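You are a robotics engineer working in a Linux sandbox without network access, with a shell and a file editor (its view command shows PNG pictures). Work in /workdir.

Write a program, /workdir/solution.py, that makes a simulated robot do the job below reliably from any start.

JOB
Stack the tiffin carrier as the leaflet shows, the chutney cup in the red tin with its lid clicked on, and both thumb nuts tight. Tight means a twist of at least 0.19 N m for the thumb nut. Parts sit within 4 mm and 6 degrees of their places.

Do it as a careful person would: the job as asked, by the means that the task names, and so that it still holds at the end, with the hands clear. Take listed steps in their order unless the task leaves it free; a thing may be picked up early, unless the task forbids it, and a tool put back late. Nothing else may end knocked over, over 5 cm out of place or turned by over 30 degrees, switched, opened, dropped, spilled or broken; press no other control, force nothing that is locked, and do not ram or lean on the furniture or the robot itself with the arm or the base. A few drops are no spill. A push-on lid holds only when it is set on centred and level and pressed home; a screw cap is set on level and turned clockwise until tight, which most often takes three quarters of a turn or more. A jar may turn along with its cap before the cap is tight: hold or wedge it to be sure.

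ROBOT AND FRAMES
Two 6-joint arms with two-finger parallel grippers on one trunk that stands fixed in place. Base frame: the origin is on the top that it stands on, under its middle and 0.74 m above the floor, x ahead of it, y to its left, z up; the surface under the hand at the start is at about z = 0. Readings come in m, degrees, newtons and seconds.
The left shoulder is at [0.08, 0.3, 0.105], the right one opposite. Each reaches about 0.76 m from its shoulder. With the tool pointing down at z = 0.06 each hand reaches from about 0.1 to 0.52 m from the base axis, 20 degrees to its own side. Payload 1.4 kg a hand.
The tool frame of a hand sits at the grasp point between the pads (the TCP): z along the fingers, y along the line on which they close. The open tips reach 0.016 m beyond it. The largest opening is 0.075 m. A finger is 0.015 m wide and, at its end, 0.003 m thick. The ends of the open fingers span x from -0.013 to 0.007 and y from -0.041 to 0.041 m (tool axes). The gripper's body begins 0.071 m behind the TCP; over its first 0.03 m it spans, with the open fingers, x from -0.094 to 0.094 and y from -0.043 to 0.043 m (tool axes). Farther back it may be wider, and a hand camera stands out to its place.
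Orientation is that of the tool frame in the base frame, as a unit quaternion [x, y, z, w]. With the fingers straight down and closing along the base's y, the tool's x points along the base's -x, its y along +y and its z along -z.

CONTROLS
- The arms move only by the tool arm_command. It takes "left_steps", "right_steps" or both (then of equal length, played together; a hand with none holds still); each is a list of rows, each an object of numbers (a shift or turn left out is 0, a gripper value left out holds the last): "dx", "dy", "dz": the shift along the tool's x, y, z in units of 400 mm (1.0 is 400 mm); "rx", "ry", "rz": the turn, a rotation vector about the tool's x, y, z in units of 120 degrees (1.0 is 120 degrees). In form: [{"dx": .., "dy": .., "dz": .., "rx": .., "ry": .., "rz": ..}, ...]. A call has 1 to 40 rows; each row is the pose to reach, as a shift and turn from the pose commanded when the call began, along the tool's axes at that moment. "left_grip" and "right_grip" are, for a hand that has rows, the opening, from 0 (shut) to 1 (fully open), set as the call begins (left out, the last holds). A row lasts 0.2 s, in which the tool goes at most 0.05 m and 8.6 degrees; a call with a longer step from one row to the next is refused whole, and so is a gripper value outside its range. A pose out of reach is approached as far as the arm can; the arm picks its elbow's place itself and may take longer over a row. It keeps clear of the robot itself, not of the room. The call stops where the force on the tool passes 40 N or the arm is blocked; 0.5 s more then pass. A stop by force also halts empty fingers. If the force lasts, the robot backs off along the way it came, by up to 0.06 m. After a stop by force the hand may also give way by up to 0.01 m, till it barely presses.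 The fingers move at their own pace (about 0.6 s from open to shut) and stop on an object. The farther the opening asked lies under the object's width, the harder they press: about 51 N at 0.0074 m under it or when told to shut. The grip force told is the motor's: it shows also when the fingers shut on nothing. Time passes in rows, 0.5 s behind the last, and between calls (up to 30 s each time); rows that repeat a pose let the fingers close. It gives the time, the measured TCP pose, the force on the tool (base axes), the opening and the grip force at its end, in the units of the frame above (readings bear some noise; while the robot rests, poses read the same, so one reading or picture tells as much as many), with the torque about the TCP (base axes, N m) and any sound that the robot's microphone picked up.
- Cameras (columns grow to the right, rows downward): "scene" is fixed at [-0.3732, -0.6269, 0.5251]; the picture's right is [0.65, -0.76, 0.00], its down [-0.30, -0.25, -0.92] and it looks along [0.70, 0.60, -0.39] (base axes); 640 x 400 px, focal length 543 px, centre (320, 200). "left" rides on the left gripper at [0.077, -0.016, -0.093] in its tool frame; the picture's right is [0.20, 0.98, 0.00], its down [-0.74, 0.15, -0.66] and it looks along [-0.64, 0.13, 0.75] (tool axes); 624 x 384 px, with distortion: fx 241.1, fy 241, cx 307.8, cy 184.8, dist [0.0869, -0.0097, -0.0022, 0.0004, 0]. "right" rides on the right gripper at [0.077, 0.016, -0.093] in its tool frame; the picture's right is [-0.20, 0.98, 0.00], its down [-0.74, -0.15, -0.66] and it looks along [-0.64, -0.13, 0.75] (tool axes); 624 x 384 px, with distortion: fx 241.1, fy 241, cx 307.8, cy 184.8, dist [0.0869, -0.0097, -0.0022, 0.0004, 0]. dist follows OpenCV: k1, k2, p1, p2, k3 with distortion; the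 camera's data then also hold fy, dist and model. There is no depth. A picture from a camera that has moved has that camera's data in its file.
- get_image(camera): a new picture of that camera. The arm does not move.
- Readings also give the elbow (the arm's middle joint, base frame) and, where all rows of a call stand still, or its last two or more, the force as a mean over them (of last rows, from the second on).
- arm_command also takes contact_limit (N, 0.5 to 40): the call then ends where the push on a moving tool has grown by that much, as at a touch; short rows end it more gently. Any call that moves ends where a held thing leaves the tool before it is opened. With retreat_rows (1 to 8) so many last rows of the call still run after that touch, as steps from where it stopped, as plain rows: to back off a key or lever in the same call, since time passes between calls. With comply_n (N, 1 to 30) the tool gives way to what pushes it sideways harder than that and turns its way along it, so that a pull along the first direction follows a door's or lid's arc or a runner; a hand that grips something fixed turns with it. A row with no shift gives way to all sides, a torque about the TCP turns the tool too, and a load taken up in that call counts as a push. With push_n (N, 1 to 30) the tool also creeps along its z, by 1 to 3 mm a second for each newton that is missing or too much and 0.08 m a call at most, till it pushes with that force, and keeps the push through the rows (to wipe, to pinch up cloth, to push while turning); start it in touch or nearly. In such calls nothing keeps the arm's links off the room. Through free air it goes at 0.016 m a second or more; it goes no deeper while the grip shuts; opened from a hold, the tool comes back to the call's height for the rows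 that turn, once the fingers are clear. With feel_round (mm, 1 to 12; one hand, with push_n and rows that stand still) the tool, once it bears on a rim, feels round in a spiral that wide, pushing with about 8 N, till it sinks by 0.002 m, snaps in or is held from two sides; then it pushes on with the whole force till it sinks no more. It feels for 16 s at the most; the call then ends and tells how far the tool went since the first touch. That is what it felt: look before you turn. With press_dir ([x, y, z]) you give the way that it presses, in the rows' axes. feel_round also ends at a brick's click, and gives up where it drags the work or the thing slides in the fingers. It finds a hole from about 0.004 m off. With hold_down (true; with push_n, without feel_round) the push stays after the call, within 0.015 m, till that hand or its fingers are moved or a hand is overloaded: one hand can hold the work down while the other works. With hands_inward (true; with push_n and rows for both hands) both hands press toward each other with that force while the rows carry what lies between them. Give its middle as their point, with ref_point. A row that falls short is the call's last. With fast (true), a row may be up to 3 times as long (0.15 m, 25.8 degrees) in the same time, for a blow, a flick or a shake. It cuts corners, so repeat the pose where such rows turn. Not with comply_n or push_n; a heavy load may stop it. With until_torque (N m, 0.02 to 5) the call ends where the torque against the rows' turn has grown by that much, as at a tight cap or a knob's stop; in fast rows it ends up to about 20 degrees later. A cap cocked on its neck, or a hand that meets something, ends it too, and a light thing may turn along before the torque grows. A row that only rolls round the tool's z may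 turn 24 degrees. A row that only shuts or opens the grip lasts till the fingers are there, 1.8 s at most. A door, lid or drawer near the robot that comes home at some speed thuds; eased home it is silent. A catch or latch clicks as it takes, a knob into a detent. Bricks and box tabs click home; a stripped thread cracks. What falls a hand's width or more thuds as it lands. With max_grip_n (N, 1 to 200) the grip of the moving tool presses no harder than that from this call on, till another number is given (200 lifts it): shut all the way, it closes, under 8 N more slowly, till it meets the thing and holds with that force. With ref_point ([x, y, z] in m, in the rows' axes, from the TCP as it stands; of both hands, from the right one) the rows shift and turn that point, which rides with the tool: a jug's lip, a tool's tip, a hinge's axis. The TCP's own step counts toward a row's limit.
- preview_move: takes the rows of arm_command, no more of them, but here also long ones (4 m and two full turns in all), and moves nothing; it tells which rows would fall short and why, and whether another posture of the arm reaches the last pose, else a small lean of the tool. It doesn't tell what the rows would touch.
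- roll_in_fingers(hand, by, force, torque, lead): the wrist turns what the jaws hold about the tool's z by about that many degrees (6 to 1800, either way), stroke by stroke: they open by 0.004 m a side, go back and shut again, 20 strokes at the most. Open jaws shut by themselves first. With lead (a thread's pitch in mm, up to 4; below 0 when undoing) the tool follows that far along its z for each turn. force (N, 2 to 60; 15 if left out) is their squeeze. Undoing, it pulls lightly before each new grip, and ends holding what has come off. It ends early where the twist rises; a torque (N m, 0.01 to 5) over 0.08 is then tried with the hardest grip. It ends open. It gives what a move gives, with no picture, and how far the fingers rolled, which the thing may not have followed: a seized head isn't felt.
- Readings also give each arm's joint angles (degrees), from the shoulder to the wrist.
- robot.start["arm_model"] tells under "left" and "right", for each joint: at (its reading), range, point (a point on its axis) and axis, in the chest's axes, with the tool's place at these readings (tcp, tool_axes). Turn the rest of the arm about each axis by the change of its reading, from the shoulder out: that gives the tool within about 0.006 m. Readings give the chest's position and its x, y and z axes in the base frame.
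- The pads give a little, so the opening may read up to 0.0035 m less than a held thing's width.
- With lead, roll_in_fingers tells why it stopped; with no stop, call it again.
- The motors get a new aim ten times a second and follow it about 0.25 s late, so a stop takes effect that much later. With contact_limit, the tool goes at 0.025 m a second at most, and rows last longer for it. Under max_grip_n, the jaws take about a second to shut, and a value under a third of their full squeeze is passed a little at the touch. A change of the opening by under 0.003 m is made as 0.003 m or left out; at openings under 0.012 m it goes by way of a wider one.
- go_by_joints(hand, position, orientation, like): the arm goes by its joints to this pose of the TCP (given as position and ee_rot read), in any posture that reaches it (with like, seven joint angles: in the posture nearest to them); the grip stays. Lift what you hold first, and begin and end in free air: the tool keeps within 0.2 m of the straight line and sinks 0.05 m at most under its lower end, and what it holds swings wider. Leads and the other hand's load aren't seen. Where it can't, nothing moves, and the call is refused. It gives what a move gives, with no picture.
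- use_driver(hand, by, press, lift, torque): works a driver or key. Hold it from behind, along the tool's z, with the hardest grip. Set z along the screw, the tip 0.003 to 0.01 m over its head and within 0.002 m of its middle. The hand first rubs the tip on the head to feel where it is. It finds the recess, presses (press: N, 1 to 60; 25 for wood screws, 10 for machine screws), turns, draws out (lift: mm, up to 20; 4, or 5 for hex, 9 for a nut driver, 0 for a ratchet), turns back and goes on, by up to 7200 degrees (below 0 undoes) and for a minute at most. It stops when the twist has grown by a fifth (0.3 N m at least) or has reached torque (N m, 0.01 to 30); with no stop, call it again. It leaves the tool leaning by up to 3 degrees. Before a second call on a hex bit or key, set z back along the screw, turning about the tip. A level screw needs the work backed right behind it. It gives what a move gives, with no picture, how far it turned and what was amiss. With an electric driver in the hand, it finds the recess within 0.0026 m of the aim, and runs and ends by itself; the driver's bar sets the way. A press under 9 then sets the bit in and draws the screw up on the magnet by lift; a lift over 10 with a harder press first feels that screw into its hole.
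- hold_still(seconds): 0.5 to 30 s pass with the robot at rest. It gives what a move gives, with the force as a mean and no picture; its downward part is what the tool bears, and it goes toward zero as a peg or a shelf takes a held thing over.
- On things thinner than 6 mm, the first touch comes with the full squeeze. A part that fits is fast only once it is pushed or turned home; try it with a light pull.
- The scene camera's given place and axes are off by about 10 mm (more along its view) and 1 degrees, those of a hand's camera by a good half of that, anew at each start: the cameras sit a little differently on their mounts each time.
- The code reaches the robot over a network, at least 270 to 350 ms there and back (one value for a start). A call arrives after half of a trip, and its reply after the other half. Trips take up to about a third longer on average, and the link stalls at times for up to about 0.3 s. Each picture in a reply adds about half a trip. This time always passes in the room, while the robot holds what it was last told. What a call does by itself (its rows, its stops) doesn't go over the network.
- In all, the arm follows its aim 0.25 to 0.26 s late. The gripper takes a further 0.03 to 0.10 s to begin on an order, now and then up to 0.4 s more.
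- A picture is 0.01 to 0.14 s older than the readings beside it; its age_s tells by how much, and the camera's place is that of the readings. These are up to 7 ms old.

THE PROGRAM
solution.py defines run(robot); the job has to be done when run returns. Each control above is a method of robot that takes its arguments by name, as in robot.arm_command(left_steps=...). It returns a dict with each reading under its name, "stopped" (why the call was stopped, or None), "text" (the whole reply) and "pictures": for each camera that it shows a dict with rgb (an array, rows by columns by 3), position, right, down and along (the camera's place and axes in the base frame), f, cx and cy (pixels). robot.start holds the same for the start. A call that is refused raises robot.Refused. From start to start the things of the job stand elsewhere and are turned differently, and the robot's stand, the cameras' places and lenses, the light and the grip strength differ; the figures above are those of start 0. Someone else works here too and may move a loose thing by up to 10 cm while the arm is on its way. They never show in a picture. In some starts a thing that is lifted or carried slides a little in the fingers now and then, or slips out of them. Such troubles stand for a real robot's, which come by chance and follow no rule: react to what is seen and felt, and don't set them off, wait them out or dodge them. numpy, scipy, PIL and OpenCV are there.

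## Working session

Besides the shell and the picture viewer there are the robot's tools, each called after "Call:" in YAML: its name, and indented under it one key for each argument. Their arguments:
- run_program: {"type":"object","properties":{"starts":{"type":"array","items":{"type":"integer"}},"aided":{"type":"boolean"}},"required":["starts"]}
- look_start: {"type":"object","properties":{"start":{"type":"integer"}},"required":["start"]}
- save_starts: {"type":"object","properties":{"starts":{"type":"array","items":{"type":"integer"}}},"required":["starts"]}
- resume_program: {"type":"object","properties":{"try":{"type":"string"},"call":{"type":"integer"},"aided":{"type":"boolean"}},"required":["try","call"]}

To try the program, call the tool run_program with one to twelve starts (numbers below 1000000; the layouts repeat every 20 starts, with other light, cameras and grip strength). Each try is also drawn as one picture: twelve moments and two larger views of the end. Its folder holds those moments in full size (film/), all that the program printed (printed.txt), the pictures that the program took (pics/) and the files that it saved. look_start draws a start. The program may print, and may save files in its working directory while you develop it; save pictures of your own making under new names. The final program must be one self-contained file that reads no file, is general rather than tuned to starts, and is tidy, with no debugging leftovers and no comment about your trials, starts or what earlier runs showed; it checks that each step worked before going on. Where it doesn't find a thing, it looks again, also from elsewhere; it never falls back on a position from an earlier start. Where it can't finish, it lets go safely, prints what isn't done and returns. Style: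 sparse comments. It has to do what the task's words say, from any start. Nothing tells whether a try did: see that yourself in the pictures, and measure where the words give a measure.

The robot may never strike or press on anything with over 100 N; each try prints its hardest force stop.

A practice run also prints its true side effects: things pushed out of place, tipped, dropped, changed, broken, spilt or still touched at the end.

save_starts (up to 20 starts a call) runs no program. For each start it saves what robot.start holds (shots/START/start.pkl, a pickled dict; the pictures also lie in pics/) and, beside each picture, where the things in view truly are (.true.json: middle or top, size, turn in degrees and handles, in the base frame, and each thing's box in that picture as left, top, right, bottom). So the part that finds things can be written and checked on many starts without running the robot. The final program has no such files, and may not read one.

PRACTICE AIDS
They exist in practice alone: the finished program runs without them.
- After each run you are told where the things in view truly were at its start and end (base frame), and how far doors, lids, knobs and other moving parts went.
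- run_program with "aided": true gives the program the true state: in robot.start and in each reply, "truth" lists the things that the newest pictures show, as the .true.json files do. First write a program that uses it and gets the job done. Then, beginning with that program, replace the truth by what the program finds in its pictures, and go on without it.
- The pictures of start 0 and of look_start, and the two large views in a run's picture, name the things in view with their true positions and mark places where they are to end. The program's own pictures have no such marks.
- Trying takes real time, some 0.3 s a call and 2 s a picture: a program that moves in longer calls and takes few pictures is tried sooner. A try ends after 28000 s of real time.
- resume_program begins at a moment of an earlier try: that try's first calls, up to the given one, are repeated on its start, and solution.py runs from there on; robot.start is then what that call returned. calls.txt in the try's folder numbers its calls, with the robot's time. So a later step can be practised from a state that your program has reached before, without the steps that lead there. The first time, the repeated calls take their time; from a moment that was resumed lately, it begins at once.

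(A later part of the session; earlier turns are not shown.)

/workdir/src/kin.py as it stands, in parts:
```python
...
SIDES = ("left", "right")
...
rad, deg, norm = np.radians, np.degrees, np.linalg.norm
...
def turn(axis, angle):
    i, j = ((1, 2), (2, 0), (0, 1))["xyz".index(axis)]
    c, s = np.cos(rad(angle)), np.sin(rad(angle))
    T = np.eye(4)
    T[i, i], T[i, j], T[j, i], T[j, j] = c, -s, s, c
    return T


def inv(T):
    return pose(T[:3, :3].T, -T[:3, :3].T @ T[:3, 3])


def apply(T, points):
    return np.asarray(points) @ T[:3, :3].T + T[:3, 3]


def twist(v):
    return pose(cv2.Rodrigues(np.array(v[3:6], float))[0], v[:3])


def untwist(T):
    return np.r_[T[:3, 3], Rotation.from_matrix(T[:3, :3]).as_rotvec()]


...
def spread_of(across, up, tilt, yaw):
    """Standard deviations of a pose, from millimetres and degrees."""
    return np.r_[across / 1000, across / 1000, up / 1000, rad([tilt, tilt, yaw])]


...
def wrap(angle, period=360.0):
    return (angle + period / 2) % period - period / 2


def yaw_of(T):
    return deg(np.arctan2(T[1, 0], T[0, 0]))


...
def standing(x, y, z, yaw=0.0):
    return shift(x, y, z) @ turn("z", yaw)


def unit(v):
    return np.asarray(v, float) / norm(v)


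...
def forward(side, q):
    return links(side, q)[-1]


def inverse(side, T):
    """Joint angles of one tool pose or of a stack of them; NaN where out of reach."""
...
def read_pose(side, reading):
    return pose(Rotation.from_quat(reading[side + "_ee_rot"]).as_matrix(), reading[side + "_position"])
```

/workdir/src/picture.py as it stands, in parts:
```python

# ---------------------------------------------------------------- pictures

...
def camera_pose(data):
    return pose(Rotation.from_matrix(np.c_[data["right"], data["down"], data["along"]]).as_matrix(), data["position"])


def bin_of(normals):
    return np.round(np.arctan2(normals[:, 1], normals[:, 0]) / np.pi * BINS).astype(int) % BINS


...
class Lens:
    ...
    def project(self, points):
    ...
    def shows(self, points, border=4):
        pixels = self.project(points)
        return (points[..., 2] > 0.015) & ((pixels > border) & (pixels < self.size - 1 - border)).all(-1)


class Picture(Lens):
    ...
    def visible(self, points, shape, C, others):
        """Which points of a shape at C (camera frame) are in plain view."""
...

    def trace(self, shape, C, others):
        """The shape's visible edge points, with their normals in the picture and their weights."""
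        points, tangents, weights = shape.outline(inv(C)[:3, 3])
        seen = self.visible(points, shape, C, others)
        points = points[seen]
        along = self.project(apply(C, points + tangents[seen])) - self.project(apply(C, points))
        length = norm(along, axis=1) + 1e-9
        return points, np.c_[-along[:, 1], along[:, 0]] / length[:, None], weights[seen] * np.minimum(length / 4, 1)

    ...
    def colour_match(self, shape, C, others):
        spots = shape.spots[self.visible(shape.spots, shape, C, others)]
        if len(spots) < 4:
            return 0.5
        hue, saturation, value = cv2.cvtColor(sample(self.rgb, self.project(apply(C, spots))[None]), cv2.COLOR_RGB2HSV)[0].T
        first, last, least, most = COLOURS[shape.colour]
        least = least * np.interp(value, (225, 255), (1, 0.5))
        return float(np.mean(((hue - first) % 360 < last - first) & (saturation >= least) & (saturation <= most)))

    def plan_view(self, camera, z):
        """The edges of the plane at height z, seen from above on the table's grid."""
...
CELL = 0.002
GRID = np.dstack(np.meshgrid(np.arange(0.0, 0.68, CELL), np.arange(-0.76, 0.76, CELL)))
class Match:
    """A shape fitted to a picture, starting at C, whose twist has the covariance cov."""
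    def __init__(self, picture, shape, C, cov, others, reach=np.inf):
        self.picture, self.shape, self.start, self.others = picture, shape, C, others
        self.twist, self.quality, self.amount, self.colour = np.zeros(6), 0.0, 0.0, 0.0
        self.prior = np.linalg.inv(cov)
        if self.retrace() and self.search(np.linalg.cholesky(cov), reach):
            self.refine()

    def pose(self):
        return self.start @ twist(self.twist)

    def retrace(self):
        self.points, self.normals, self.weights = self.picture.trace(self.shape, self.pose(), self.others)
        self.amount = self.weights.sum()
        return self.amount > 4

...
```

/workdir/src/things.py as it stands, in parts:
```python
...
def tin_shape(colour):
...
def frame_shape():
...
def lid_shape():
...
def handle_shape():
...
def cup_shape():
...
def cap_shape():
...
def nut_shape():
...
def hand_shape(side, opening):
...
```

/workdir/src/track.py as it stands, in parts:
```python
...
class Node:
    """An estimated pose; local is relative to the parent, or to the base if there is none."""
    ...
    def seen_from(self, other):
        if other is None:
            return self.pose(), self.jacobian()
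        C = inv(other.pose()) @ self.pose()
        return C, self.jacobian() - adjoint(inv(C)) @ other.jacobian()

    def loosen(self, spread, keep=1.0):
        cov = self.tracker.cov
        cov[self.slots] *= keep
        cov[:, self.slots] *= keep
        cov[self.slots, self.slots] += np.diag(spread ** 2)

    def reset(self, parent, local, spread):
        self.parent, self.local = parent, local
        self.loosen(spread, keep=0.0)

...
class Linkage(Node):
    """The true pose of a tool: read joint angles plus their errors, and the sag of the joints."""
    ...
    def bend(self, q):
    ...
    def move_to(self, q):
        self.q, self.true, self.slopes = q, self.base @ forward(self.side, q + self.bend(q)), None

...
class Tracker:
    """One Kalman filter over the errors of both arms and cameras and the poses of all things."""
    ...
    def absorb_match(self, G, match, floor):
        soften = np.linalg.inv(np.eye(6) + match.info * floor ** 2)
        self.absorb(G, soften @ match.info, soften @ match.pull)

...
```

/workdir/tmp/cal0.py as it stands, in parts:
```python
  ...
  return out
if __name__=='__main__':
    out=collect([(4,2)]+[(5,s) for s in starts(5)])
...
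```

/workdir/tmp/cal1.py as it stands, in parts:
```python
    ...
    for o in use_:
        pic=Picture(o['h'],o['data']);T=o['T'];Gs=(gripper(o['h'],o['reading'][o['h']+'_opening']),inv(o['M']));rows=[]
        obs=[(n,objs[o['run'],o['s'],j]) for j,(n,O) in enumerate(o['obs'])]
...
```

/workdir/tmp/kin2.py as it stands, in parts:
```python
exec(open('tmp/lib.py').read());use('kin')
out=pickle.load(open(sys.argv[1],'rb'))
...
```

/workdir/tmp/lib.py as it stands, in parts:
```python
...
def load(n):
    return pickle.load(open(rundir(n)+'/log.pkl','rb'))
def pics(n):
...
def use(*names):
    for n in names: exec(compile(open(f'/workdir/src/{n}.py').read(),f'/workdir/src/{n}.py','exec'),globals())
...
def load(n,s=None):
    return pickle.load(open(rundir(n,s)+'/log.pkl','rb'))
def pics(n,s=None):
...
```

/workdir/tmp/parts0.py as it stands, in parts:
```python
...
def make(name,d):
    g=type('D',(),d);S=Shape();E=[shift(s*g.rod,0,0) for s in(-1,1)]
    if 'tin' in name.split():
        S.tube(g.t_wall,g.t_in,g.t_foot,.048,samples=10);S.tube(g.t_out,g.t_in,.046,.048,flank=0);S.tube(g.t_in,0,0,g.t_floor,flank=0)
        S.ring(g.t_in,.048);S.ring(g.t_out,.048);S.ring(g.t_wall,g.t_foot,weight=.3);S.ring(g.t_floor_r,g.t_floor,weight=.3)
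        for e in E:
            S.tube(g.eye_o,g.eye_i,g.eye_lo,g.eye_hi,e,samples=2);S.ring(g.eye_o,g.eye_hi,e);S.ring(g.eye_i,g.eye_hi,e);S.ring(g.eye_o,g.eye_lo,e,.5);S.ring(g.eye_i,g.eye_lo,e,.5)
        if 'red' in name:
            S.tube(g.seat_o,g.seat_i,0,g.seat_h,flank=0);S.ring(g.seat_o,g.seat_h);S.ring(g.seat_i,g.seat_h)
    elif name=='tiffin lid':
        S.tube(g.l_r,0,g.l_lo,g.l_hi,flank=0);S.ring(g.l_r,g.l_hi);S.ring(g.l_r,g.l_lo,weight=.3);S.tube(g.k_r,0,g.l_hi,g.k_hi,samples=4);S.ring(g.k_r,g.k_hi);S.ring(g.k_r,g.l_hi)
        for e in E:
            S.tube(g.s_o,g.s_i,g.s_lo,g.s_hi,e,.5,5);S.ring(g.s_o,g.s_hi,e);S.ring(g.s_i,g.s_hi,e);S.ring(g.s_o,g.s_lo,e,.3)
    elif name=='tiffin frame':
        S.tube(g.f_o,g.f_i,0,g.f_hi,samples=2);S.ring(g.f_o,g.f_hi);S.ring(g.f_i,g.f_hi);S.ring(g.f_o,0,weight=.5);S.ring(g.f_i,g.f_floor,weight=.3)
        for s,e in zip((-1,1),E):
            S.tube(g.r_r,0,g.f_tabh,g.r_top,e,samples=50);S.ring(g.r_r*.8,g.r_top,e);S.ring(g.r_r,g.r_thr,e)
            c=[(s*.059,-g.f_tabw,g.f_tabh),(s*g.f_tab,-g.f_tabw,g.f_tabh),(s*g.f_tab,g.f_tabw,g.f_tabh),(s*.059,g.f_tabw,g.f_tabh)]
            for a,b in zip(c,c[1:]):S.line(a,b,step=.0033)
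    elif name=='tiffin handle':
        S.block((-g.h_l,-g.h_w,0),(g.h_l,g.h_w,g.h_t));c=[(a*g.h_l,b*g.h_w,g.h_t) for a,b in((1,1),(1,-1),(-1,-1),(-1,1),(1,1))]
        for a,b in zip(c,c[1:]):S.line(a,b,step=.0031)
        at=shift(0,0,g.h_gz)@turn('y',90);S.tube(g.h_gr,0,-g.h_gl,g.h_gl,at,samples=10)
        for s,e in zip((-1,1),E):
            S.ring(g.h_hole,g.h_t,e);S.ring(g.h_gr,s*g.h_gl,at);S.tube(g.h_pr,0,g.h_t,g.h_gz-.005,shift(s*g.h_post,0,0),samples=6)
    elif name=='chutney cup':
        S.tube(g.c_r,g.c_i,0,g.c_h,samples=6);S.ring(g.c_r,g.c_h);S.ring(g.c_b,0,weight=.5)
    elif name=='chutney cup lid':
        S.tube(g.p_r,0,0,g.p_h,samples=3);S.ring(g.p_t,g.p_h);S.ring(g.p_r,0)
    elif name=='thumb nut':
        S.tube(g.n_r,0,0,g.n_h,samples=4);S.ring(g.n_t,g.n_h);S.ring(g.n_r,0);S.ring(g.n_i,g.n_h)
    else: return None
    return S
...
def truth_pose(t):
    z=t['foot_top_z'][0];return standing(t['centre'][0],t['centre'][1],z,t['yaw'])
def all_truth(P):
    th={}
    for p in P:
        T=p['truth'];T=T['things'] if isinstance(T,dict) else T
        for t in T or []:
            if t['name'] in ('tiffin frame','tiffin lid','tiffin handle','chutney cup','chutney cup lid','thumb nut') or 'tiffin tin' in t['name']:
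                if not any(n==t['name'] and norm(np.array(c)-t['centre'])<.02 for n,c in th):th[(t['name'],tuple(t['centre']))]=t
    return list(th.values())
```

```bash
cd /workdir && cat > src/scene.py <<'EOF'


# ---------------------------------------------------------------- the scene

DRIFT = spread_of(0.7, 0.7, 0.15, 0.15)
JITTER = spread_of(0.1, 0.1, 0.06, 0.06)
FLOOR = spread_of(0.15, 0.15, 0.25, 0.15)


class Hand:
    def __init__(self, tracker, side, start):
        data, read = start["pictures"][side], read_pose(side, start)
        self.side, self.lens, self.mount = side, Lens(data), inv(read) @ camera_pose(data)
        self.linkage = Linkage(tracker, side, inverse(side, read))
        self.tool = Node(tracker, self.linkage, np.eye(4), DRIFT)
        self.camera = Node(tracker, self.tool, self.mount, spread_of(3.5, 7, 0.4, 0.4))
        self.opening, self.finger_fits = start[side + "_opening"], []

    def moved_to(self, read):
        q = inverse(self.side, read)
        keep = np.exp(-norm(q - self.linkage.q) / 60)
        self.linkage.move_to(q)
        self.tool.local = twist(keep * untwist(self.tool.local))
        self.tool.loosen(DRIFT * np.sqrt(1 - keep ** 2), keep)

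    def shape(self):
        return hand_shape(self.side, self.opening)

    def joints_for(self, T):
        """The joint readings at which the tool truly stands at T (one pose or a stack of near ones)."""
        q = inverse(self.side, inv(self.linkage.base) @ T @ inv(self.tool.local))
        if q.ndim > 1:
            return q - self.linkage.bend(np.nan_to_num(np.nanmedian(q, 0)) if np.isfinite(q).any() else self.linkage.q)
        return q - self.linkage.bend(q - self.linkage.errors[:6])

    def pose_at(self, q):
        return self.linkage.base @ forward(self.side, q + self.linkage.bend(q)) @ self.tool.local


class Thing(Node):
    def __init__(self, tracker, name, shape, radius, height, mark, eared=True):
        super().__init__(tracker, None, np.eye(4), FLOOR)
        self.name, self.shape, self.radius, self.height, self.mark, self.eared = name, shape, radius, height, mark, eared
        self.floor = 0.0 if name == "frame" else TRAY
        self.evidence, self.misses = 0.0, 0

    def known(self):
        return self.evidence > 0

    def template(self, yaw):
        """Points and normals of the outline that gives it away from above."""
        if self.name == "handle":
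            points = [(x, y) for x in np.linspace(-0.074, 0.074, 20) for y in (-0.0108, 0.0108)]
            points += [(x, y) for x in (-0.078, 0.078) for y in np.linspace(-0.007, 0.007, 6)]
            R = turn("z", yaw)[:2, :2]
            return np.array(points) @ R.T, np.repeat([(0, 1), (1, 0)], (40, 12), 0) @ R.T
        a = np.arange(40) * np.pi / 20
        normals = np.c_[np.cos(a), np.sin(a)]
        return normals * self.radius, normals


class Scene:
    def __init__(self, start):
        self.tracker = tracker = Tracker()
        self.hands = {side: Hand(tracker, side, start) for side in SIDES}
        self.tins = [Thing(tracker, colour + " tin", tin_shape(colour), TIN_RADIUS, TIN_HEIGHT, TIN_HEIGHT)
                     for colour in ("green", "blue", "yellow", "red")]
        self.cap = Thing(tracker, "cup lid", cap_shape(), CAP_RADIUS, CAP_HEIGHT, CAP_HEIGHT, False)
        self.frame = Thing(tracker, "frame", frame_shape(), 0.057, 0.0083, 0.0083)
        self.lid = Thing(tracker, "tiffin lid", lid_shape(), 0.0553, 0.0251, 0.0086)
        self.handle = Thing(tracker, "handle", handle_shape(), 0.03, 0.041, 0.004)
        self.cup = Thing(tracker, "chutney cup", cup_shape(), CUP_RADIUS, CUP_HEIGHT, CUP_HEIGHT, False)
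        self.nuts = [Thing(tracker, name + " thumb nut", nut_shape(), NUT_RADIUS, NUT_HEIGHT, NUT_HEIGHT, False)
                     for name in ("first", "second")]
        self.things = self.tins + [self.cap, self.lid, self.frame, self.handle, self.cup] + self.nuts
        self.probe = Node(tracker, None, np.eye(4), FLOOR)

    def read(self, reading):
        for side, hand in self.hands.items():
            hand.moved_to(read_pose(side, reading))
            hand.opening = reading[side + "_opening"]

    def match(self, picture, hand, thing, node=None, reach=np.inf):
        C, G = (node or thing).seen_from(hand.camera)
        back, others = inv(hand.camera.pose()), []
        for other in self.hands.values():
            others.append((picture.hands[other.side], back @ other.tool.pose()))
        for other in self.things:
            D = back @ other.pose()
            if other is not thing and other.known() and unit(D[:3, 3]) @ unit(C[:3, 3]) > 0.4:
                others.append((other.shape, D))
        return Match(picture, thing.shape, C, G @ self.tracker.cov @ G.T + np.diag(FLOOR ** 2), others, reach), G

    def fit_fingers(self, picture, hand):
        """The fingers in the picture tell how the camera sits on the hand."""
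        state = "open" if hand.opening > 0.07 else "shut" if hand.opening < 0.001 else None
        if state and hand.finger_fits.count(state) < 2 and not any(t.parent is hand.tool for t in self.things):
            hand.finger_fits.append(state)
            C, G = hand.tool.seen_from(hand.camera)
            match = Match(picture, picture.hands[hand.side], C, G @ self.tracker.cov @ G.T + np.diag(FLOOR ** 2), [])
            debug("fingers", hand, None, match)
            if match.quality > 0.35:
                self.tracker.absorb_match(G, match, spread_of(0.2, 0.3, 0.15, 0.15))

    def see(self, side, data):
        """Take in a picture of a hand's camera; returns the things that it shows."""
        hand, picture, seen = self.hands[side], Picture(data), []
        hand.moved_to(camera_pose(data) @ inv(hand.mount))
        hand.tool.loosen(JITTER)
        picture.hands = {s: other.shape() for s, other in self.hands.items()}
        self.fit_fingers(picture, hand)
        missed = []
        for thing in self.things:
            if thing.known() and norm(thing.seen_from(hand.camera)[0][:3, 3]) < 0.6:
                match, G = self.match(picture, hand, thing)
                debug("track", hand, thing, match)
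                if match.amount > 8 and match.quality > 0.45 and match.colour > 0.3 and match.surprise < 30:
                    self.tracker.absorb_match(G, match, FLOOR)
                    thing.evidence, thing.misses = max(thing.evidence, match.evidence()), 0
                    seen.append(thing)
                elif match.amount > 12:
                    thing.misses += 1
                    missed.append(thing)
        for thing in self.things:
            if thing.parent is None and (not thing.known() or thing in missed) and self.find(picture, hand, thing):
                seen.append(thing)
        return seen

    def candidates(self, picture, hand, thing):
        camera = hand.camera.pose()
        plan = picture.plan_view(camera, thing.floor + thing.mark)
        pad, yaws = 45, range(0, 180, 5) if thing is self.handle else [0]
        padded, (rows, columns) = np.pad(plan, ((0, 0), (pad, pad), (pad, pad))), plan.shape[1:]
        scores = []
        for yaw in yaws:
            points, normals = thing.template(yaw)
            cells = np.round(points / CELL).astype(int) + pad
            scores.append(sum(padded[k, v:v + rows, u:u + columns] for k, (u, v) in zip(bin_of(normals), cells)) / len(cells))
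        score, which = np.max(scores, 0), np.argmax(scores, 0)
        peaks = np.argwhere((score == ndimage.maximum_filter(score, 9)) & (score > 0.12))
        found = []
        for v, u in peaks[np.argsort(-score[tuple(peaks.T)])][:40]:
            T = standing(*GRID[v, u], thing.floor, yaws[which[v, u]])
            free = all(norm((other.pose() - T)[:2, 3]) > 0.8 * (other.radius + thing.radius)
                       for other in self.things if other.known() and other is not thing and other.parent is None)
            if free and picture.colour_match(thing.shape, inv(camera) @ T, []) > 0.3:
                found.append(T)
        return found[:3]

    def best_yaw(self, picture, match):
        def support(yaw):
            C = match.pose() @ turn("z", yaw)
            points, normals, weights = picture.trace(match.shape, C, match.others[:2])
            pixels = picture.project(apply(C, points))
            return (picture.edges.support(pixels, normals, 3) + picture.edges.support(pixels, normals, 6)) @ weights

        return max(range(-90, 90, 4), key=support)

    def find(self, picture, hand, thing):
        """Search the picture for a thing that lies loose."""
        spread, best = spread_of(30, 1.5 if thing is not self.frame else 0.3, 0.5, 5 if thing.eared else 0.5), None
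        for T in self.candidates(picture, hand, thing):
            self.probe.reset(None, T, spread)
            match, G = self.match(picture, hand, thing, self.probe, 3)
            if thing.eared and thing is not self.handle and match.quality > 0.25:
                T = T @ turn("z", self.best_yaw(picture, match))
                self.probe.reset(None, T, spread)
                match, G = self.match(picture, hand, thing, self.probe, 3)
            debug("find", hand, thing, match, T)
            if match.amount > 10 and match.quality > 0.5 and match.colour > 0.5 and (best is None or match.evidence() > best[0].evidence()):
                best = match, T
        if best is None:
            return False
        match, T = best
        thing.reset(None, T, spread)
        thing.evidence, thing.misses = match.evidence(), 0
        self.tracker.absorb_match(thing.seen_from(hand.camera)[1], match, FLOOR)
        return True
EOF
python - <<'EOF'
s=open('/workdir/src/picture.py').read()
s=s.replace("""    def retrace(self):""","""    def evidence(self):
        return self.contrast * self.amount

    def retrace(self):""").replace("self.twist, self.quality, self.amount, self.colour = np.zeros(6), 0.0, 0.0, 0.0","self.twist, self.amount, self.quality, self.contrast, self.colour, self.surprise = np.zeros(6), 0, 0, 0, 0, 0")
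open('/workdir/src/picture.py','w').write(s)
EOF
cat > tmp/t1.py <<'EOF'
exec(open('tmp/lib.py').read());use('kin','shapes','things','picture','track','scene')
TN={'tiffin frame':'frame','tiffin handle':'handle','chutney cup lid':'cup lid'}
def tname(n):return TN.get(n,n.replace('tiffin tin','tin'))
def truths(s):
    import json
    out={}
    for line in []:pass
    return out
def all_truth(P):
    th={}
    for p in P:
        for t in p['truth'] or []:
            if not any(n==t['name'] and norm(np.array(c)-t['centre'])<.02 for n,c in th):th[(t['name'],tuple(t['centre']))]=t
    return list(th.values())
def terr(thing,T):
    c=[t for t in TH if tname(t['name'])==thing.name or(t['name']=='thumb nut' and 'nut' in thing.name)]
    if not c:return np.full(4,np.nan)
    t=min(c,key=lambda t:norm(T[:2,3]-t['centre'][:2]))
    return np.r_[(T[:3,3]-[*t['centre'][:2],t['foot_top_z'][0]])*1000,wrap(yaw_of(T)-t['yaw'],180) if thing.eared else 0]
ROWS=[]
def debug(kind,hand,thing,m,T=None):
    e=terr(thing,T if T is not None else thing.pose()) if thing else np.zeros(4)
    ROWS.append((S,hand.side,kind,thing.name if thing else '',m.amount,m.quality,m.contrast,m.colour,m.surprise,norm(e[:2]),e[3]))
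    if VERB:print('  ',kind,hand.side[0],thing.name if thing else '',f'n={m.amount:.0f} q={m.quality:.2f} c={m.contrast:.2f} col={m.colour:.2f} s={m.surprise:.1f}',e.round(0))
if __name__=='__main__':
  VERB=len(sys.argv)>2
  for S in eval(sys.argv[1]):
    P=pics(5,S);TH=all_truth(P);st=dict(load(5,S)[0][2]);t0=time.time()
    sc=Scene(st)
    for p in P:
        if p['cam']=='scene':continue
        sc.read(p['reading']);seen=sc.see(p['cam'],p)
        if VERB:print(p['cam'],p['call'],[t.name for t in seen])
    print(S,f'{time.time()-t0:.0f}s',' '.join(f"{t.name.replace('tiffin ','').replace(' tin','').replace('thumb ','').replace('chutney ','')}:{terr(t,t.pose()).round(0).astype(int).tolist() if t.known() else None}".replace(' ','') for t in sc.things))
  pickle.dump(ROWS,open('tmp/rows_%s.pkl'%S,'wb'))
EOF
export OMP_NUM_THREADS=1; python tmp/t1.py [1] v | head -120
```

```text
   fingers r  n=116 q=0.90 c=0.59 col=0.00 s=3.0 [0. 0. 0. 0.]
   find r green tin n=218 q=0.66 c=0.57 col=0.62 s=0.9 [21. -5.  0.  3.]
   find r tiffin lid n=165 q=0.68 c=0.42 col=1.00 s=0.8 [0. 1. 0. 7.]
   find r tiffin lid n=99 q=0.36 c=0.20 col=1.00 s=0.1 [-32. 203.   0. -81.]
   find r tiffin lid n=174 q=0.16 c=0.10 col=0.98 s=1.0 [-36.  37.   0. -83.]
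   find r frame n=93 q=0.47 c=0.27 col=1.00 s=0.2 [-14.  -8.   0.   8.]
   find r frame n=123 q=0.17 c=0.09 col=0.92 s=1.4 [ -46. -308.    0.    2.]
   find r frame n=110 q=0.11 c=0.07 col=1.00 s=2.6 [ 142. -170.    0.    2.]
   find r handle n=50 q=0.18 c=0.11 col=0.78 s=0.1 [152.  84.   0.  20.]
   find r handle n=19 q=0.12 c=0.05 col=1.00 s=0.1 [306.  56.   0.  65.]
   find r handle n=56 q=0.10 c=0.04 col=1.00 s=0.1 [306. 234.   0. -85.]
   find r chutney cup n=31 q=0.16 c=0.11 col=1.00 s=0.0 [  61. -449.    0.    0.]
   find r chutney cup n=0 q=0.00 c=0.00 col=0.00 s=0.0 [  25. -611.    0.    0.]
   find r chutney cup n=56 q=0.18 c=0.12 col=1.00 s=0.1 [ -95. -341.    0.    0.]
right 0 ['green tin', 'tiffin lid']
   fingers l  n=115 q=0.86 c=0.63 col=0.00 s=4.1 [0. 0. 0. 0.]
   find l red tin n=277 q=0.63 c=0.49 col=0.47 s=0.6 [2. 4. 0. 6.]
   find l cup lid n=43 q=0.88 c=0.53 col=1.00 s=2.0 [11.  5.  0.  0.]
   find l frame n=249 q=0.28 c=0.19 col=0.83 s=5.4 [ 20. 292.   0.  80.]
   find l frame n=126 q=0.24 c=0.19 col=0.90 s=1.3 [162. 420.   0.   2.]
   find l frame n=231 q=0.31 c=0.19 col=1.00 s=1.7 [ 46. 264.   0.  84.]
   find l handle n=117 q=0.28 c=0.17 col=0.74 s=2.2 [238. 766.   0.  -5.]
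   find l handle n=28 q=0.16 c=0.06 col=0.86 s=0.1 [264. 598.   0.  45.]
   find l handle n=97 q=0.30 c=0.17 col=0.84 s=1.4 [334. 482.   0.  55.]
   find l chutney cup n=63 q=0.49 c=0.33 col=0.29 s=3.4 [-3. 25.  0.  0.]
   find l chutney cup n=62 q=0.67 c=0.43 col=1.00 s=1.5 [11.  3.  0.  0.]
   find l chutney cup n=43 q=0.60 c=0.43 col=1.00 s=4.6 [-27. 139.   0.   0.]
   find l first thumb nut n=22 q=0.42 c=0.30 col=0.58 s=0.0 [270. 223.   0.   0.]
   find l first thumb nut n=29 q=0.35 c=0.13 col=0.38 s=0.0 [296. -45.   0.   0.]
   find l second thumb nut n=23 q=0.39 c=0.30 col=0.62 s=0.0 [270. 223.   0.   0.]
   find l second thumb nut n=29 q=0.35 c=0.13 col=0.38 s=0.0 [296. -45.   0.   0.]
left 0 ['cup lid', 'chutney cup']
   fingers l  n=115 q=0.94 c=0.62 col=0.00 s=1.7 [0. 0. 0. 0.]
   track l cup lid n=4 q=0.00 c=0.00 col=0.00 s=0.0 [12. -4. -0.  0.]
   track l chutney cup n=36 q=0.62 c=0.41 col=1.00 s=1.3 [13.  0. -1.  0.]
   find l red tin n=198 q=0.58 c=0.52 col=0.46 s=0.6 [ 4.  0.  0. -2.]
   find l frame n=194 q=0.24 c=0.15 col=0.57 s=5.6 [ 20. 290.   0.   2.]
   find l frame n=159 q=0.23 c=0.12 col=0.98 s=0.8 [152. 158.   0.   2.]
   find l frame n=153 q=0.32 c=0.22 col=0.95 s=0.3 [164. 412.   0.   4.]
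   find l handle n=50 q=0.37 c=0.22 col=1.00 s=0.2 [312. 584.   0.  70.]
   find l handle n=73 q=0.33 c=0.20 col=0.65 s=0.2 [330. 594.   0.   0.]
   find l handle n=78 q=0.35 c=0.19 col=1.00 s=1.0 [256. 844.   0.  -5.]
   find l first thumb nut n=17 q=0.37 c=0.22 col=0.46 s=0.0 [290. -47.   0.   0.]
   find l first thumb nut n=16 q=0.43 c=0.26 col=0.46 s=0.0 [288.  41.   0.   0.]
   find l first thumb nut n=15 q=0.39 c=0.21 col=0.88 s=0.0 [282. 111.   0.   0.]
   find l second thumb nut n=17 q=0.38 c=0.21 col=0.46 s=0.0 [290. -47.   0.   0.]
   find l second thumb nut n=16 q=0.43 c=0.26 col=0.46 s=0.0 [288.  41.   0.   0.]
   find l second thumb nut n=15 q=0.39 c=0.21 col=0.88 s=0.0 [282. 111.   0.   0.]
left 3 ['chutney cup']
   fingers r  n=116 q=0.92 c=0.60 col=0.00 s=0.6 [0. 0. 0. 0.]
   track r green tin n=128 q=0.67 c=0.57 col=0.64 s=5.2 [14.  2.  0.  5.]
   track r cup lid n=44 q=0.83 c=0.58 col=1.00 s=2.5 [ 8. -4. -0.  0.]
   track r tiffin lid n=117 q=0.66 c=0.44 col=1.00 s=6.6 [ 3. -2. -0.  5.]
   track r chutney cup n=26 q=0.65 c=0.47 col=1.00 s=0.4 [-2. -4. -1.  0.]
   find r blue tin n=77 q=0.70 c=0.57 col=0.60 s=3.4 [ -2.  -4.   0. -47.]
   find r yellow tin n=94 q=0.49 c=0.45 col=0.30 s=0.8 [  6.  -4.   0. -70.]
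   find r red tin n=160 q=0.64 c=0.45 col=0.42 s=4.0 [-4. -6.  0. 54.]
   find r frame n=212 q=0.61 c=0.43 col=1.00 s=5.3 [-2. -6.  0.  0.]
   find r frame n=148 q=0.37 c=0.23 col=1.00 s=3.1 [84. 60.  0.  0.]
   find r frame n=98 q=0.23 c=0.12 col=1.00 s=0.4 [160. 106.   0.   2.]
   find r handle n=63 q=0.37 c=0.21 col=0.52 s=0.3 [236. 568.   0.  -5.]
   find r handle n=33 q=0.17 c=0.05 col=1.00 s=0.5 [264. 426.   0. -70.]
   find r handle n=27 q=0.31 c=0.07 col=0.85 s=0.4 [242. 514.   0. -70.]
   find r first thumb nut n=26 q=0.77 c=0.52 col=1.00 s=0.1 [ 0. -5.  0.  0.]
   find r first thumb nut n=14 q=0.32 c=0.24 col=0.36 s=0.1 [ 120. -491.    0.    0.]
   find r second thumb nut n=14 q=0.32 c=0.24 col=0.36 s=0.1 [ 120. -491.    0.    0.]
right 4 ['green tin', 'cup lid', 'tiffin lid', 'chutney cup', 'blue tin', 'frame', 'first thumb nut']
   fingers l  n=61 q=0.92 c=0.63 col=0.00 s=1.8 [0. 0. 0. 0.]
   track l blue tin n=92 q=0.47 c=0.42 col=1.00 s=2.5 [ -3.  -7.  -1. -46.]
   track l cup lid n=42 q=0.85 c=0.66 col=1.00 s=10.1 [ 1. -3.  0.  0.]
   track l frame n=190 q=0.65 c=0.53 col=1.00 s=18.9 [-0. -5.  0.  1.]
   track l chutney cup n=26 q=0.73 c=0.45 col=1.00 s=0.2 [ 3. -4. -1.  0.]
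   track l first thumb nut n=28 q=0.77 c=0.61 col=1.00 s=13.3 [ 4. -1.  0.  0.]
   find l red tin n=188 q=0.60 c=0.54 col=0.48 s=3.8 [ 0. -2.  0. -6.]
   find l handle n=73 q=0.42 c=0.20 col=0.96 s=0.2 [242. 560.   0.  -5.]
   find l handle n=48 q=0.36 c=0.19 col=0.83 s=0.5 [268. 588.   0.  75.]
   find l handle n=107 q=0.32 c=0.23 col=1.00 s=0.4 [260. 836.   0.  -5.]
   find l second thumb nut n=14 q=0.41 c=0.24 col=0.96 s=0.0 [284. 105.   0.   0.]
left 6 ['blue tin', 'cup lid', 'frame', 'chutney cup', 'first thumb nut']
   fingers r  n=63 q=0.88 c=0.62 col=0.00 s=0.1 [0. 0. 0. 0.]
   track r green tin n=158 q=0.65 c=0.55 col=0.43 s=12.5 [ 2. -1. -1.  0.]
   track r blue tin n=0 q=0.00 c=0.00 col=0.00 s=0.0 [  4.  -2.  -0. -46.]
   track r cup lid n=0 q=0.00 c=0.00 col=0.00 s=0.0 [ 2. -3.  1.  0.]
   track r tiffin lid n=113 q=0.68 c=0.44 col=1.00 s=4.5 [ 3. -3. -0.  4.]
   track r frame n=126 q=0.74 c=0.45 col=1.00 s=11.6 [-1. -5. -0.  0.]
   track r chutney cup n=0 q=0.00 c=0.00 col=0.00 s=0.0 [ 3. -4. -1.  0.]
   track r first thumb nut n=0 q=0.00 c=0.00 col=0.00 s=0.0 [ 2. -3.  1.  0.]
   find r handle n=44 q=0.14 c=0.04 col=1.00 s=0.1 [262. 434.   0. -60.]
   find r handle n=126 q=0.29 c=0.13 col=1.00 s=0.2 [ 104. -110.    0.   85.]
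   find r handle n=79 q=0.32 c=0.13 col=0.09 s=0.7 [220. 118.   0.  -5.]
   find r second thumb nut n=24 q=0.25 c=0.15 col=0.46 s=0.0 [278.  -3.   0.   0.]
right 7 ['green tin', 'tiffin lid', 'frame']
   track l blue tin n=169 q=0.53 c=0.37 col=0.68 s=4.0 [  4.  -2.  -1. -46.]
   track l cup lid n=50 q=0.87 c=0.69 col=0.88 s=10.5 [ 2. -4.  1.  0.]
   track l frame n=0 q=0.00 c=0.00 col=0.00 s=0.0 [-1. -5.  0.  0.]
   track l chutney cup n=7 q=0.89 c=0.58 col=0.50 s=0.0 [ 2. -4. -1.  0.]
   track l first thumb nut n=29 q=0.88 c=0.67 col=1.00 s=2.5 [ 1. -3.  2.  0.]
   find l red tin n=192 q=0.65 c=0.48 col=0.18 s=2.0 [ 4. -4.  0. -6.]
   find l handle n=0 q=0.00 c=0.00 col=0.00 s=0.0 [-136.  966.    0.  -40.]
   find l handle n=0 q=0.00 c=0.00 col=0.00 s=0.0 [-126.  980.    0.  -40.]
   find l handle n=0 q=0.00 c=0.00 col=0.00 s=0.0 [-166.  926.    0.  -40.]
   find l second thumb nut n=32 q=0.88 c=0.64 col=1.00 s=0.0 [ 1. -1.  0.  0.]
   find l second thumb nut n=21 q=0.40 c=0.22 col=0.38 s=0.0 [272. 109.   0.   0.]
left 10 ['blue tin', 'cup lid', 'first thumb nut', 'second thumb nut']
   track r green tin n=55 q=0.70 c=0.50 col=0.30 s=2.0 [ 2. -1. -1.  1.]
   track r blue tin n=0 q=0.00 c=0.00 col=0.00 s=0.0 [  2.  -3.   0. -46.]
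   track r cup lid n=38 q=0.85 c=0.67 col=1.00 s=1.1 [ 1. -3.  1.  0.]
   track r tiffin lid n=87 q=0.68 c=0.49 col=1.00 s=4.1 [ 2. -2. -1.  4.]
   track r frame n=151 q=0.69 c=0.53 col=1.00 s=13.5 [-1. -5.  0.  0.]
   track r chutney cup n=26 q=0.77 c=0.47 col=1.00 s=0.4 [ 3. -4. -1.  0.]
   track r first thumb nut n=22 q=0.82 c=0.64 col=1.00 s=1.3 [ 2. -3.  2.  0.]
   track r second thumb nut n=22 q=0.84 c=0.67 col=1.00 s=0.0 [ 2. -3. -0.  0.]
   find r handle n=24 q=0.93 c=0.54 col=1.00 s=0.0 [ 4. -4.  0.  0.]
   find r handle n=0 q=0.00 c=0.00 col=0.00 s=0.0 [-110.   28.    0.   60.]
   find r handle n=28 q=0.65 c=0.33 col=1.00 s=0.6 [ 0. 28.  0.  0.]
right 11 ['green tin', 'cup lid', 'tiffin lid', 'frame', 'chutney cup', 'first thumb nut', 'second thumb nut', 'handle']
   track l blue tin n=94 q=0.44 c=0.33 col=0.63 s=4.5 [  2.  -3.   1. -46.]
   track l cup lid n=33 q=0.87 c=0.71 col=1.00 s=8.6 [ 2. -3.  1.  0.]
   track l frame n=90 q=0.69 c=0.52 col=1.00 s=1.8 [ 1. -5. -0.  0.]
   track l chutney cup n=23 q=0.75 c=0.57 col=1.00 s=0.4 [ 2. -3. -1.  0.]
```

```bash
cd /workdir && python - <<'EOF'
s=open('/workdir/src/scene.py').read()
a=s.index("    def best_yaw(");b=s.index("    def find(")
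s=s[:a]+'''    def yaw_support(self, picture, hand, shape, T):
        """How well the picture shows the ears of a thing that lies at T, for each of YAWS."""
        upright, fingers = inv(hand.camera.pose()) @ standing(*T[:3, 3]), [(picture.hands[hand.side], inv(hand.camera.local))]
        support = []
        for yaw in YAWS:
            C = upright @ turn("z", yaw)
            points, normals, weights = picture.trace(shape, C, fingers, beyond=0.058)
            pixels = picture.project(apply(C, points))
            support.append(sum(picture.edges.support(pixels, normals, reach) for reach in (1, 3)) @ weights)
        return np.array(support)

    def settle_yaw(self, picture, hand, thing):
        thing.votes = thing.votes + self.yaw_support(picture, hand, thing.shape, thing.pose())
        change = wrap(YAWS[thing.votes.argmax()] - yaw_of(thing.pose()), 180)
        if abs(change) > 3:
            thing.local = thing.local @ turn("z", change)
            thing.loosen(spread_of(0.3, 0, 0, 3), np.r_[np.ones(5), 0])

'''+s[b:]
s=s.replace("T = T @ turn(\"z\", self.best_yaw(picture, match))","T = standing(*T[:3, 3], YAWS[self.yaw_support(picture, hand, thing.shape, hand.camera.pose() @ match.pose()).argmax()])")
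s=s.replace("""        thing.evidence, thing.misses = match.evidence(), 0
        self.tracker""","""        thing.evidence, thing.misses, thing.votes = match.evidence(), 0, np.zeros(len(YAWS))
        self.tracker""")
s=s.replace("""                seen.append(thing)
        return seen""","""                seen.append(thing)
        for thing in seen:
            if not thing.yaw_known():
                self.settle_yaw(picture, hand, thing)
        return seen""")
s=s.replace("""        self.evidence, self.misses = 0.0, 0
""","""        self.evidence, self.misses, self.votes = 0.0, 0, np.zeros(len(YAWS))
""")
s=s.replace("""    def template(self, yaw):""","""    def yaw_known(self):
        rivals = np.abs(wrap(YAWS - YAWS[self.votes.argmax()], 180)) > 10
        return not self.eared or self.name == "handle" or self.votes.max() - self.votes[rivals].max() > 12

    def template(self, yaw):""")
s=s.replace("FLOOR = spread_of(0.15, 0.15, 0.25, 0.15)\n","FLOOR = spread_of(0.15, 0.15, 0.25, 0.15)\nYAWS = np.arange(-90, 90, 2.5)\n")
s=s.replace("match.colour > 0.3 and","match.colour > 0.1 and").replace("match.colour > 0.5 and","match.colour > thing.least_colour and").replace("[]) > 0.3:","[]) > 0.6 * thing.least_colour:")
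s=s.replace("""        self.floor = 0.0 if name == "frame" else TRAY
""","""        self.floor = 0.0 if name == "frame" else TRAY
        self.least_colour = 0.2 if name.endswith("tin") else 0.6
""")
open('/workdir/src/scene.py','w').write(s)
s=open('/workdir/src/picture.py').read()
s=s.replace("def trace(self, shape, C, others):","def trace(self, shape, C, others, beyond=0.0):")
s=s.replace("""        seen = self.visible(points, shape, C, others)
        points = points[seen]""","""        seen = norm(points[:, :2], axis=1) >= beyond
        seen[seen] = self.visible(points[seen], shape, C, others)
        points = points[seen]""")
s=s.replace("            return 0.5\n","            return 0.15\n")
open('/workdir/src/picture.py','w').write(s)
s=open('/workdir/src/track.py').read()
s=s.replace("""        cov[self.slots] *= keep
""","""        cov[self.slots] *= np.reshape(keep, (-1, 1))
""")
open('/workdir/src/track.py','w').write(s)
EOF
export OMP_NUM_THREADS=1; python tmp/t1.py [0,1,3,4,5,7] > tmp/o1.txt & python tmp/t1.py [9,12,15,16,17,19] > tmp/o2.txt; wait; cat tmp/o1.txt tmp/o2.txt
```

```text
0 9s green:[0,1,0,0] blue:[2,0,1,0] yellow:[2,-1,0,0] red:[2,1,0,0] cuplid:[2,0,-1,0] lid:[0,1,-1,0] frame:[2,0,0,0] handle:[0,2,1,0] cup:[3,0,-2,0] firstnut:[2,0,0,0] secondnut:[-1,-7,0,0]
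1 7s green:[2,1,-1,1] blue:[1,0,1,0] yellow:[2,-1,1,0] red:[0,0,0,0] cuplid:[0,0,1,0] lid:[1,1,-1,1] frame:[0,-5,0,4] handle:[242,687,-1,-5] cup:[1,0,-1,0] firstnut:[1,0,1,0] secondnut:[1,0,0,0]
3 9s green:[0,1,-2,0] blue:[-1,0,1,0] yellow:[1,-1,-1,0] red:[-1,0,-2,0] cuplid:[0,0,-1,0] lid:[0,0,0,0] frame:[1,0,0,0] handle:[0,0,-1,0] cup:[1,0,-3,0] firstnut:[0,0,0,0] secondnut:[1,0,0,0]
4 11s green:[0,-1,0,0] blue:[-3,-5,1,0] yellow:[1,-1,1,0] red:[-4,-4,-1,-1] cuplid:[-2,-4,0,0] lid:[0,-1,0,0] frame:[-1,-1,0,1] handle:[0,-1,0,0] cup:[-1,-4,0,0] firstnut:[0,-3,-2,0] secondnut:[0,-4,2,0]
5 8s green:[0,-2,-1,-1] blue:[2,0,3,1] yellow:[1,-1,1,-1] red:[1,0,0,0] cuplid:[2,0,0,0] lid:[0,-1,-1,-1] frame:[2,0,0,0] handle:[231,610,-1,-10] cup:[1,0,-1,0] firstnut:[358,146,0,0] secondnut:[2,0,0,0]
7 11s green:[-3,2,-1,-1] blue:[3,1,0,0] yellow:[-1,3,0,-1] red:None cuplid:[2,0,-1,0] lid:[-1,1,-1,0] frame:[1,2,0,-2] handle:[13,804,0,43] cup:[-50,144,0,0] firstnut:[3,4,-4,0] secondnut:[3,2,0,0]
9 10s green:[1,-2,-1,0] blue:[0,-1,0,0] yellow:[1,-1,0,-1] red:[0,-1,-1,0] cuplid:[1,-1,0,0] lid:[0,-2,-1,0] frame:[1,0,0,0] handle:[0,-1,1,0] cup:[0,1,-1,0] firstnut:[0,0,0,0] secondnut:None
12 10s green:[-2,-2,-2,-1] blue:[4,0,0,0] yellow:[1,0,0,-1] red:[4,0,-2,0] cuplid:[3,0,0,0] lid:[1,-1,-1,0] frame:[2,1,0,0] handle:None cup:[4,0,-1,0] firstnut:[3,0,0,0] secondnut:[3,0,0,0]
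15 7s green:[2,-3,-1,-1] blue:[2,-3,0,0] yellow:[3,-3,0,0] red:[2,-1,0,0] cuplid:[2,-2,0,0] lid:[2,-3,1,0] frame:[2,-3,0,0] handle:[3,-3,1,0] cup:[2,-2,-1,0] firstnut:[2,-2,1,0] secondnut:[2,-2,0,0]
16 8s green:[-3,0,-3,-1] blue:[1,-1,1,0] yellow:[-2,0,-1,0] red:[1,-1,-3,0] cuplid:[0,-1,-1,0] lid:[-2,-1,-2,0] frame:[-1,-1,0,-1] handle:[-5,16,0,0] cup:[0,-1,-1,0] firstnut:[0,0,-1,0] secondnut:[0,-1,0,0]
17 8s green:[-3,0,-2,0] blue:[0,1,-1,0] yellow:[-2,0,0,0] red:[1,1,-2,0] cuplid:[0,1,0,0] lid:[-2,-1,-1,0] frame:[-1,1,0,0] handle:[206,617,-1,-7] cup:[0,1,-2,0] firstnut:[0,1,-1,0] secondnut:[0,1,0,0]
19 10s green:[-1,-1,-2,-1] blue:[2,-3,2,0] yellow:[1,-1,3,0] red:[2,-3,-1,0] cuplid:[1,-2,2,0] lid:[0,-1,0,0] frame:[1,-1,0,0] handle:[229,607,1,-8] cup:[2,-2,-1,0] firstnut:[2,-3,2,0] secondnut:[2,-3,2,0]
```

```bash
cd /workdir && python - <<'EOF'
import pickle,numpy as np
R=pickle.load(open('tmp/rows_7.pkl','rb'))+pickle.load(open('tmp/rows_19.pkl','rb'))
for kind in('find','track'):
  for name in ['green tin','yellow tin','red tin','cup lid','tiffin lid','frame','handle','chutney cup','nut']:
    X=np.array([r[4:] for r in R if r[2]==kind and name in r[3] and r[4]>10 and not(r[0]==0 and r[1]=='right')])
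    good=(X[:,5]<(35 if kind=='find' else 25))
    f=lambda Y,p:' '.join(f"{np.percentile(Y[:,i],p).round(2).tolist()}" for i in(1,2,3)) if len(Y) else ''
    print(kind,f'{name:11s}',good.sum(),f(X[good],[5,20,50]),'| bad',(~good).sum(),f(X[~good],[90,100]))
X=np.array([r[4:] for r in R if r[2]=='fingers']);print(np.percentile(X[:,1],[0,5,50]),np.percentile(X[:,4],[50,95,100]))
print([(r[3],round(r[4]),round(r[5],2),round(r[6],2),round(r[7],2)) for r in R if r[0]==0 and r[1]=='right' and r[2]!='find' and r[4]>10])
EOF
```

```text
find green tin   12 [0.61, 0.64, 0.67] [0.5, 0.51, 0.54] [0.5, 0.52, 0.61] | bad 5 [0.22, 0.25] [0.16, 0.19] [0.15, 0.16]
find yellow tin  14 [0.47, 0.56, 0.64] [0.28, 0.4, 0.45] [0.23, 0.3, 0.48] | bad 4 [0.34, 0.36] [0.27, 0.29] [0.14, 0.16]
find red tin     15 [0.39, 0.54, 0.62] [0.22, 0.35, 0.46] [0.11, 0.31, 0.52] | bad 7 [0.27, 0.32] [0.2, 0.21] [0.16, 0.17]
find cup lid     14 [0.3, 0.74, 0.83] [0.2, 0.51, 0.56] [0.51, 0.97, 1.0] | bad 28 [0.55, 0.76] [0.39, 0.56] [0.58, 0.95]
find tiffin lid  14 [0.17, 0.57, 0.76] [0.09, 0.41, 0.55] [0.85, 1.0, 1.0] | bad 27 [0.36, 0.42] [0.22, 0.26] [1.0, 1.0]
find frame       14 [0.25, 0.58, 0.72] [0.14, 0.36, 0.49] [1.0, 1.0, 1.0] | bad 153 [0.34, 0.45] [0.23, 0.37] [1.0, 1.0]
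find handle      8 [0.28, 0.48, 0.68] [0.18, 0.26, 0.39] [0.62, 0.91, 1.0] | bad 202 [0.48, 0.74] [0.27, 0.39] [1.0, 1.0]
find chutney cup 18 [0.34, 0.45, 0.68] [0.29, 0.33, 0.44] [0.41, 0.78, 1.0] | bad 89 [0.57, 0.72] [0.4, 0.56] [1.0, 1.0]
find nut         26 [0.69, 0.75, 0.89] [0.52, 0.55, 0.65] [0.43, 1.0, 1.0] | bad 172 [0.49, 0.69] [0.33, 0.47] [1.0, 1.0]
track green tin   50 [0.59, 0.64, 0.68] [0.44, 0.46, 0.51] [0.09, 0.3, 0.48] | bad 0 
track yellow tin  33 [0.53, 0.6, 0.67] [0.39, 0.45, 0.48] [0.0, 0.11, 0.33] | bad 0 
track red tin     71 [0.57, 0.62, 0.66] [0.4, 0.47, 0.48] [0.0, 0.15, 0.29] | bad 0 
track cup lid     72 [0.78, 0.83, 0.87] [0.6, 0.64, 0.69] [1.0, 1.0, 1.0] | bad 1 [0.4, 0.4] [0.24, 0.24] [0.0, 0.0]
track tiffin lid  68 [0.69, 0.71, 0.75] [0.45, 0.5, 0.54] [1.0, 1.0, 1.0] | bad 0 
track frame       77 [0.54, 0.69, 0.74] [0.39, 0.46, 0.5] [0.15, 1.0, 1.0] | bad 0 
track handle      6 [0.59, 0.7, 0.85] [0.33, 0.44, 0.53] [1.0, 1.0, 1.0] | bad 26 [0.53, 0.54] [0.26, 0.27] [1.0, 1.0]
track chutney cup 61 [0.61, 0.67, 0.71] [0.39, 0.43, 0.5] [1.0, 1.0, 1.0] | bad 18 [0.57, 0.67] [0.49, 0.57] [1.0, 1.0]
track nut         82 [0.71, 0.78, 0.85] [0.53, 0.59, 0.64] [0.0, 1.0, 1.0] | bad 20 [0.51, 0.54] [0.38, 0.47] [0.5, 0.67]
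[0.83718596 0.87363701 0.92239521] [ 1.53694517  6.5704618  10.51785987]
[('', 116, 0.9, 0.64, 0), ('', 116, 0.92, 0.64, 0), ('green tin', 187, 0.45, 0.4, 0.24), ('cup lid', 40, 0.59, 0.38, 0.0), ('tiffin lid', 96, 0.73, 0.54, 1.0), ('handle', 57, 0.78, 0.51, 1.0), ('', 62, 0.93, 0.65, 0), ('green tin', 149, 0.48, 0.41, 0.12), ('yellow tin', 47, 0.27, 0.27, 0.0), ('tiffin lid', 113, 0.72, 0.56, 1.0), ('frame', 90, 0.24, 0.16, 1.0), ('handle', 78, 0.74, 0.47, 1.0), ('green tin', 95, 0.62, 0.47, 0.0), ('yellow tin', 121, 0.37, 0.31, 0.0), ('tiffin lid', 87, 0.32, 0.3, 1.0), ('frame', 149, 0.01, 0.0, 1.0), ('handle', 71, 0.67, 0.45, 1.0), ('green tin', 125, 0.51, 0.42, 0.0), ('yellow tin', 172, 0.22, 0.15, 0.12), ('tiffin lid', 99, 0.19, 0.14, 1.0), ('frame', 93, 0.0, -0.0, 1.0), ('handle', 51, 0.36, 0.24, 1.0), ('green tin', 137, 0.55, 0.48, 0.11), ('yellow tin', 95, 0.3, 0.23, 0.27), ('tiffin lid', 99, 0.34, 0.26, 1.0), ('frame', 71, 0.05, 0.06, 1.0), ('handle', 109, 0.53, 0.36, 1.0), ('green tin', 153, 0.55, 0.47, 0.02), ('yellow tin', 78, 0.52, 0.39, 0.19), ('tiffin lid', 86, 0.41, 0.31, 1.0), ('handle', 33, 0.22, 0.16, 1.0)]
```

Call:
save_starts:
  starts: [100,101,102,103,104,105,106,107,108,109,110,111,112,113,114,115,116,117,118,119]

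```text
shots/100: start.pkl, pics/000_scene.true.json, pics/000_right.true.json, pics/000_left.true.json
shots/101: start.pkl, pics/000_scene.true.json, pics/000_right.true.json, pics/000_left.true.json
shots/102: start.pkl, pics/000_scene.true.json, pics/000_right.true.json, pics/000_left.true.json
shots/103: start.pkl, pics/000_scene.true.json, pics/000_right.true.json, pics/000_left.true.json
shots/104: start.pkl, pics/000_scene.true.json, pics/000_right.true.json, pics/000_left.true.json
shots/105: start.pkl, pics/000_scene.true.json, pics/000_right.true.json, pics/000_left.true.json
shots/106: start.pkl, pics/000_scene.true.json, pics/000_right.true.json, pics/000_left.true.json
shots/107: start.pkl, pics/000_scene.true.json, pics/000_right.true.json, pics/000_left.true.json
shots/108: start.pkl, pics/000_scene.true.json, pics/000_right.true.json, pics/000_left.true.json
shots/109: start.pkl, pics/000_scene.true.json, pics/000_right.true.json, pics/000_left.true.json
shots/110: start.pkl, pics/000_scene.true.json, pics/000_right.true.json, pics/000_left.true.json
shots/111: start.pkl, pics/000_scene.true.json, pics/000_right.true.json, pics/000_left.true.json
shots/112: start.pkl, pics/000_scene.true.json, pics/000_right.true.json, pics/000_left.true.json
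shots/113: start.pkl, pics/000_scene.true.json, pics/000_right.true.json, pics/000_left.true.json
shots/114: start.pkl, pics/000_scene.true.json, pics/000_right.true.json, pics/000_left.true.json
shots/115: start.pkl, pics/000_scene.true.json, pics/000_right.true.json, pics/000_left.true.json
shots/116: start.pkl, pics/000_scene.true.json, pics/000_right.true.json, pics/000_left.true.json
shots/117: start.pkl, pics/000_scene.true.json, pics/000_right.true.json, pics/000_left.true.json
shots/118: start.pkl, pics/000_scene.true.json, pics/000_right.true.json, pics/000_left.true.json
shots/119: start.pkl, pics/000_scene.true.json, pics/000_right.true.json, pics/000_left.true.json
```

Call:
save_starts:
  starts: [120,140,160,180,200,220,121,122,123,124,125,126,127,128,129,130,131,132,133,134]

```text
shots/120: start.pkl, pics/000_scene.true.json, pics/000_right.true.json, pics/000_left.true.json
shots/140: start.pkl, pics/000_scene.true.json, pics/000_right.true.json, pics/000_left.true.json
shots/160: start.pkl, pics/000_scene.true.json, pics/000_right.true.json, pics/000_left.true.json
shots/180: start.pkl, pics/000_scene.true.json, pics/000_right.true.json, pics/000_left.true.json
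shots/200: start.pkl, pics/000_scene.true.json, pics/000_right.true.json, pics/000_left.true.json
shots/220: start.pkl, pics/000_scene.true.json, pics/000_right.true.json, pics/000_left.true.json
shots/121: start.pkl, pics/000_scene.true.json, pics/000_right.true.json, pics/000_left.true.json
shots/122: start.pkl, pics/000_scene.true.json, pics/000_right.true.json, pics/000_left.true.json
shots/123: start.pkl, pics/000_scene.true.json, pics/000_right.true.json, pics/000_left.true.json
shots/124: start.pkl, pics/000_scene.true.json, pics/000_right.true.json, pics/000_left.true.json
shots/125: start.pkl, pics/000_scene.true.json, pics/000_right.true.json, pics/000_left.true.json
shots/126: start.pkl, pics/000_scene.true.json, pics/000_right.true.json, pics/000_left.true.json
shots/127: start.pkl, pics/000_scene.true.json, pics/000_right.true.json, pics/000_left.true.json
shots/128: start.pkl, pics/000_scene.true.json, pics/000_right.true.json, pics/000_left.true.json
shots/129: start.pkl, pics/000_scene.true.json, pics/000_right.true.json, pics/000_left.true.json
shots/130: start.pkl, pics/000_scene.true.json, pics/000_right.true.json, pics/000_left.true.json
shots/131: start.pkl, pics/000_scene.true.json, pics/000_right.true.json, pics/000_left.true.json
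shots/132: start.pkl, pics/000_scene.true.json, pics/000_right.true.json, pics/000_left.true.json
shots/133: start.pkl, pics/000_scene.true.json, pics/000_right.true.json, pics/000_left.true.json
shots/134: start.pkl, pics/000_scene.true.json, pics/000_right.true.json, pics/000_left.true.json
```

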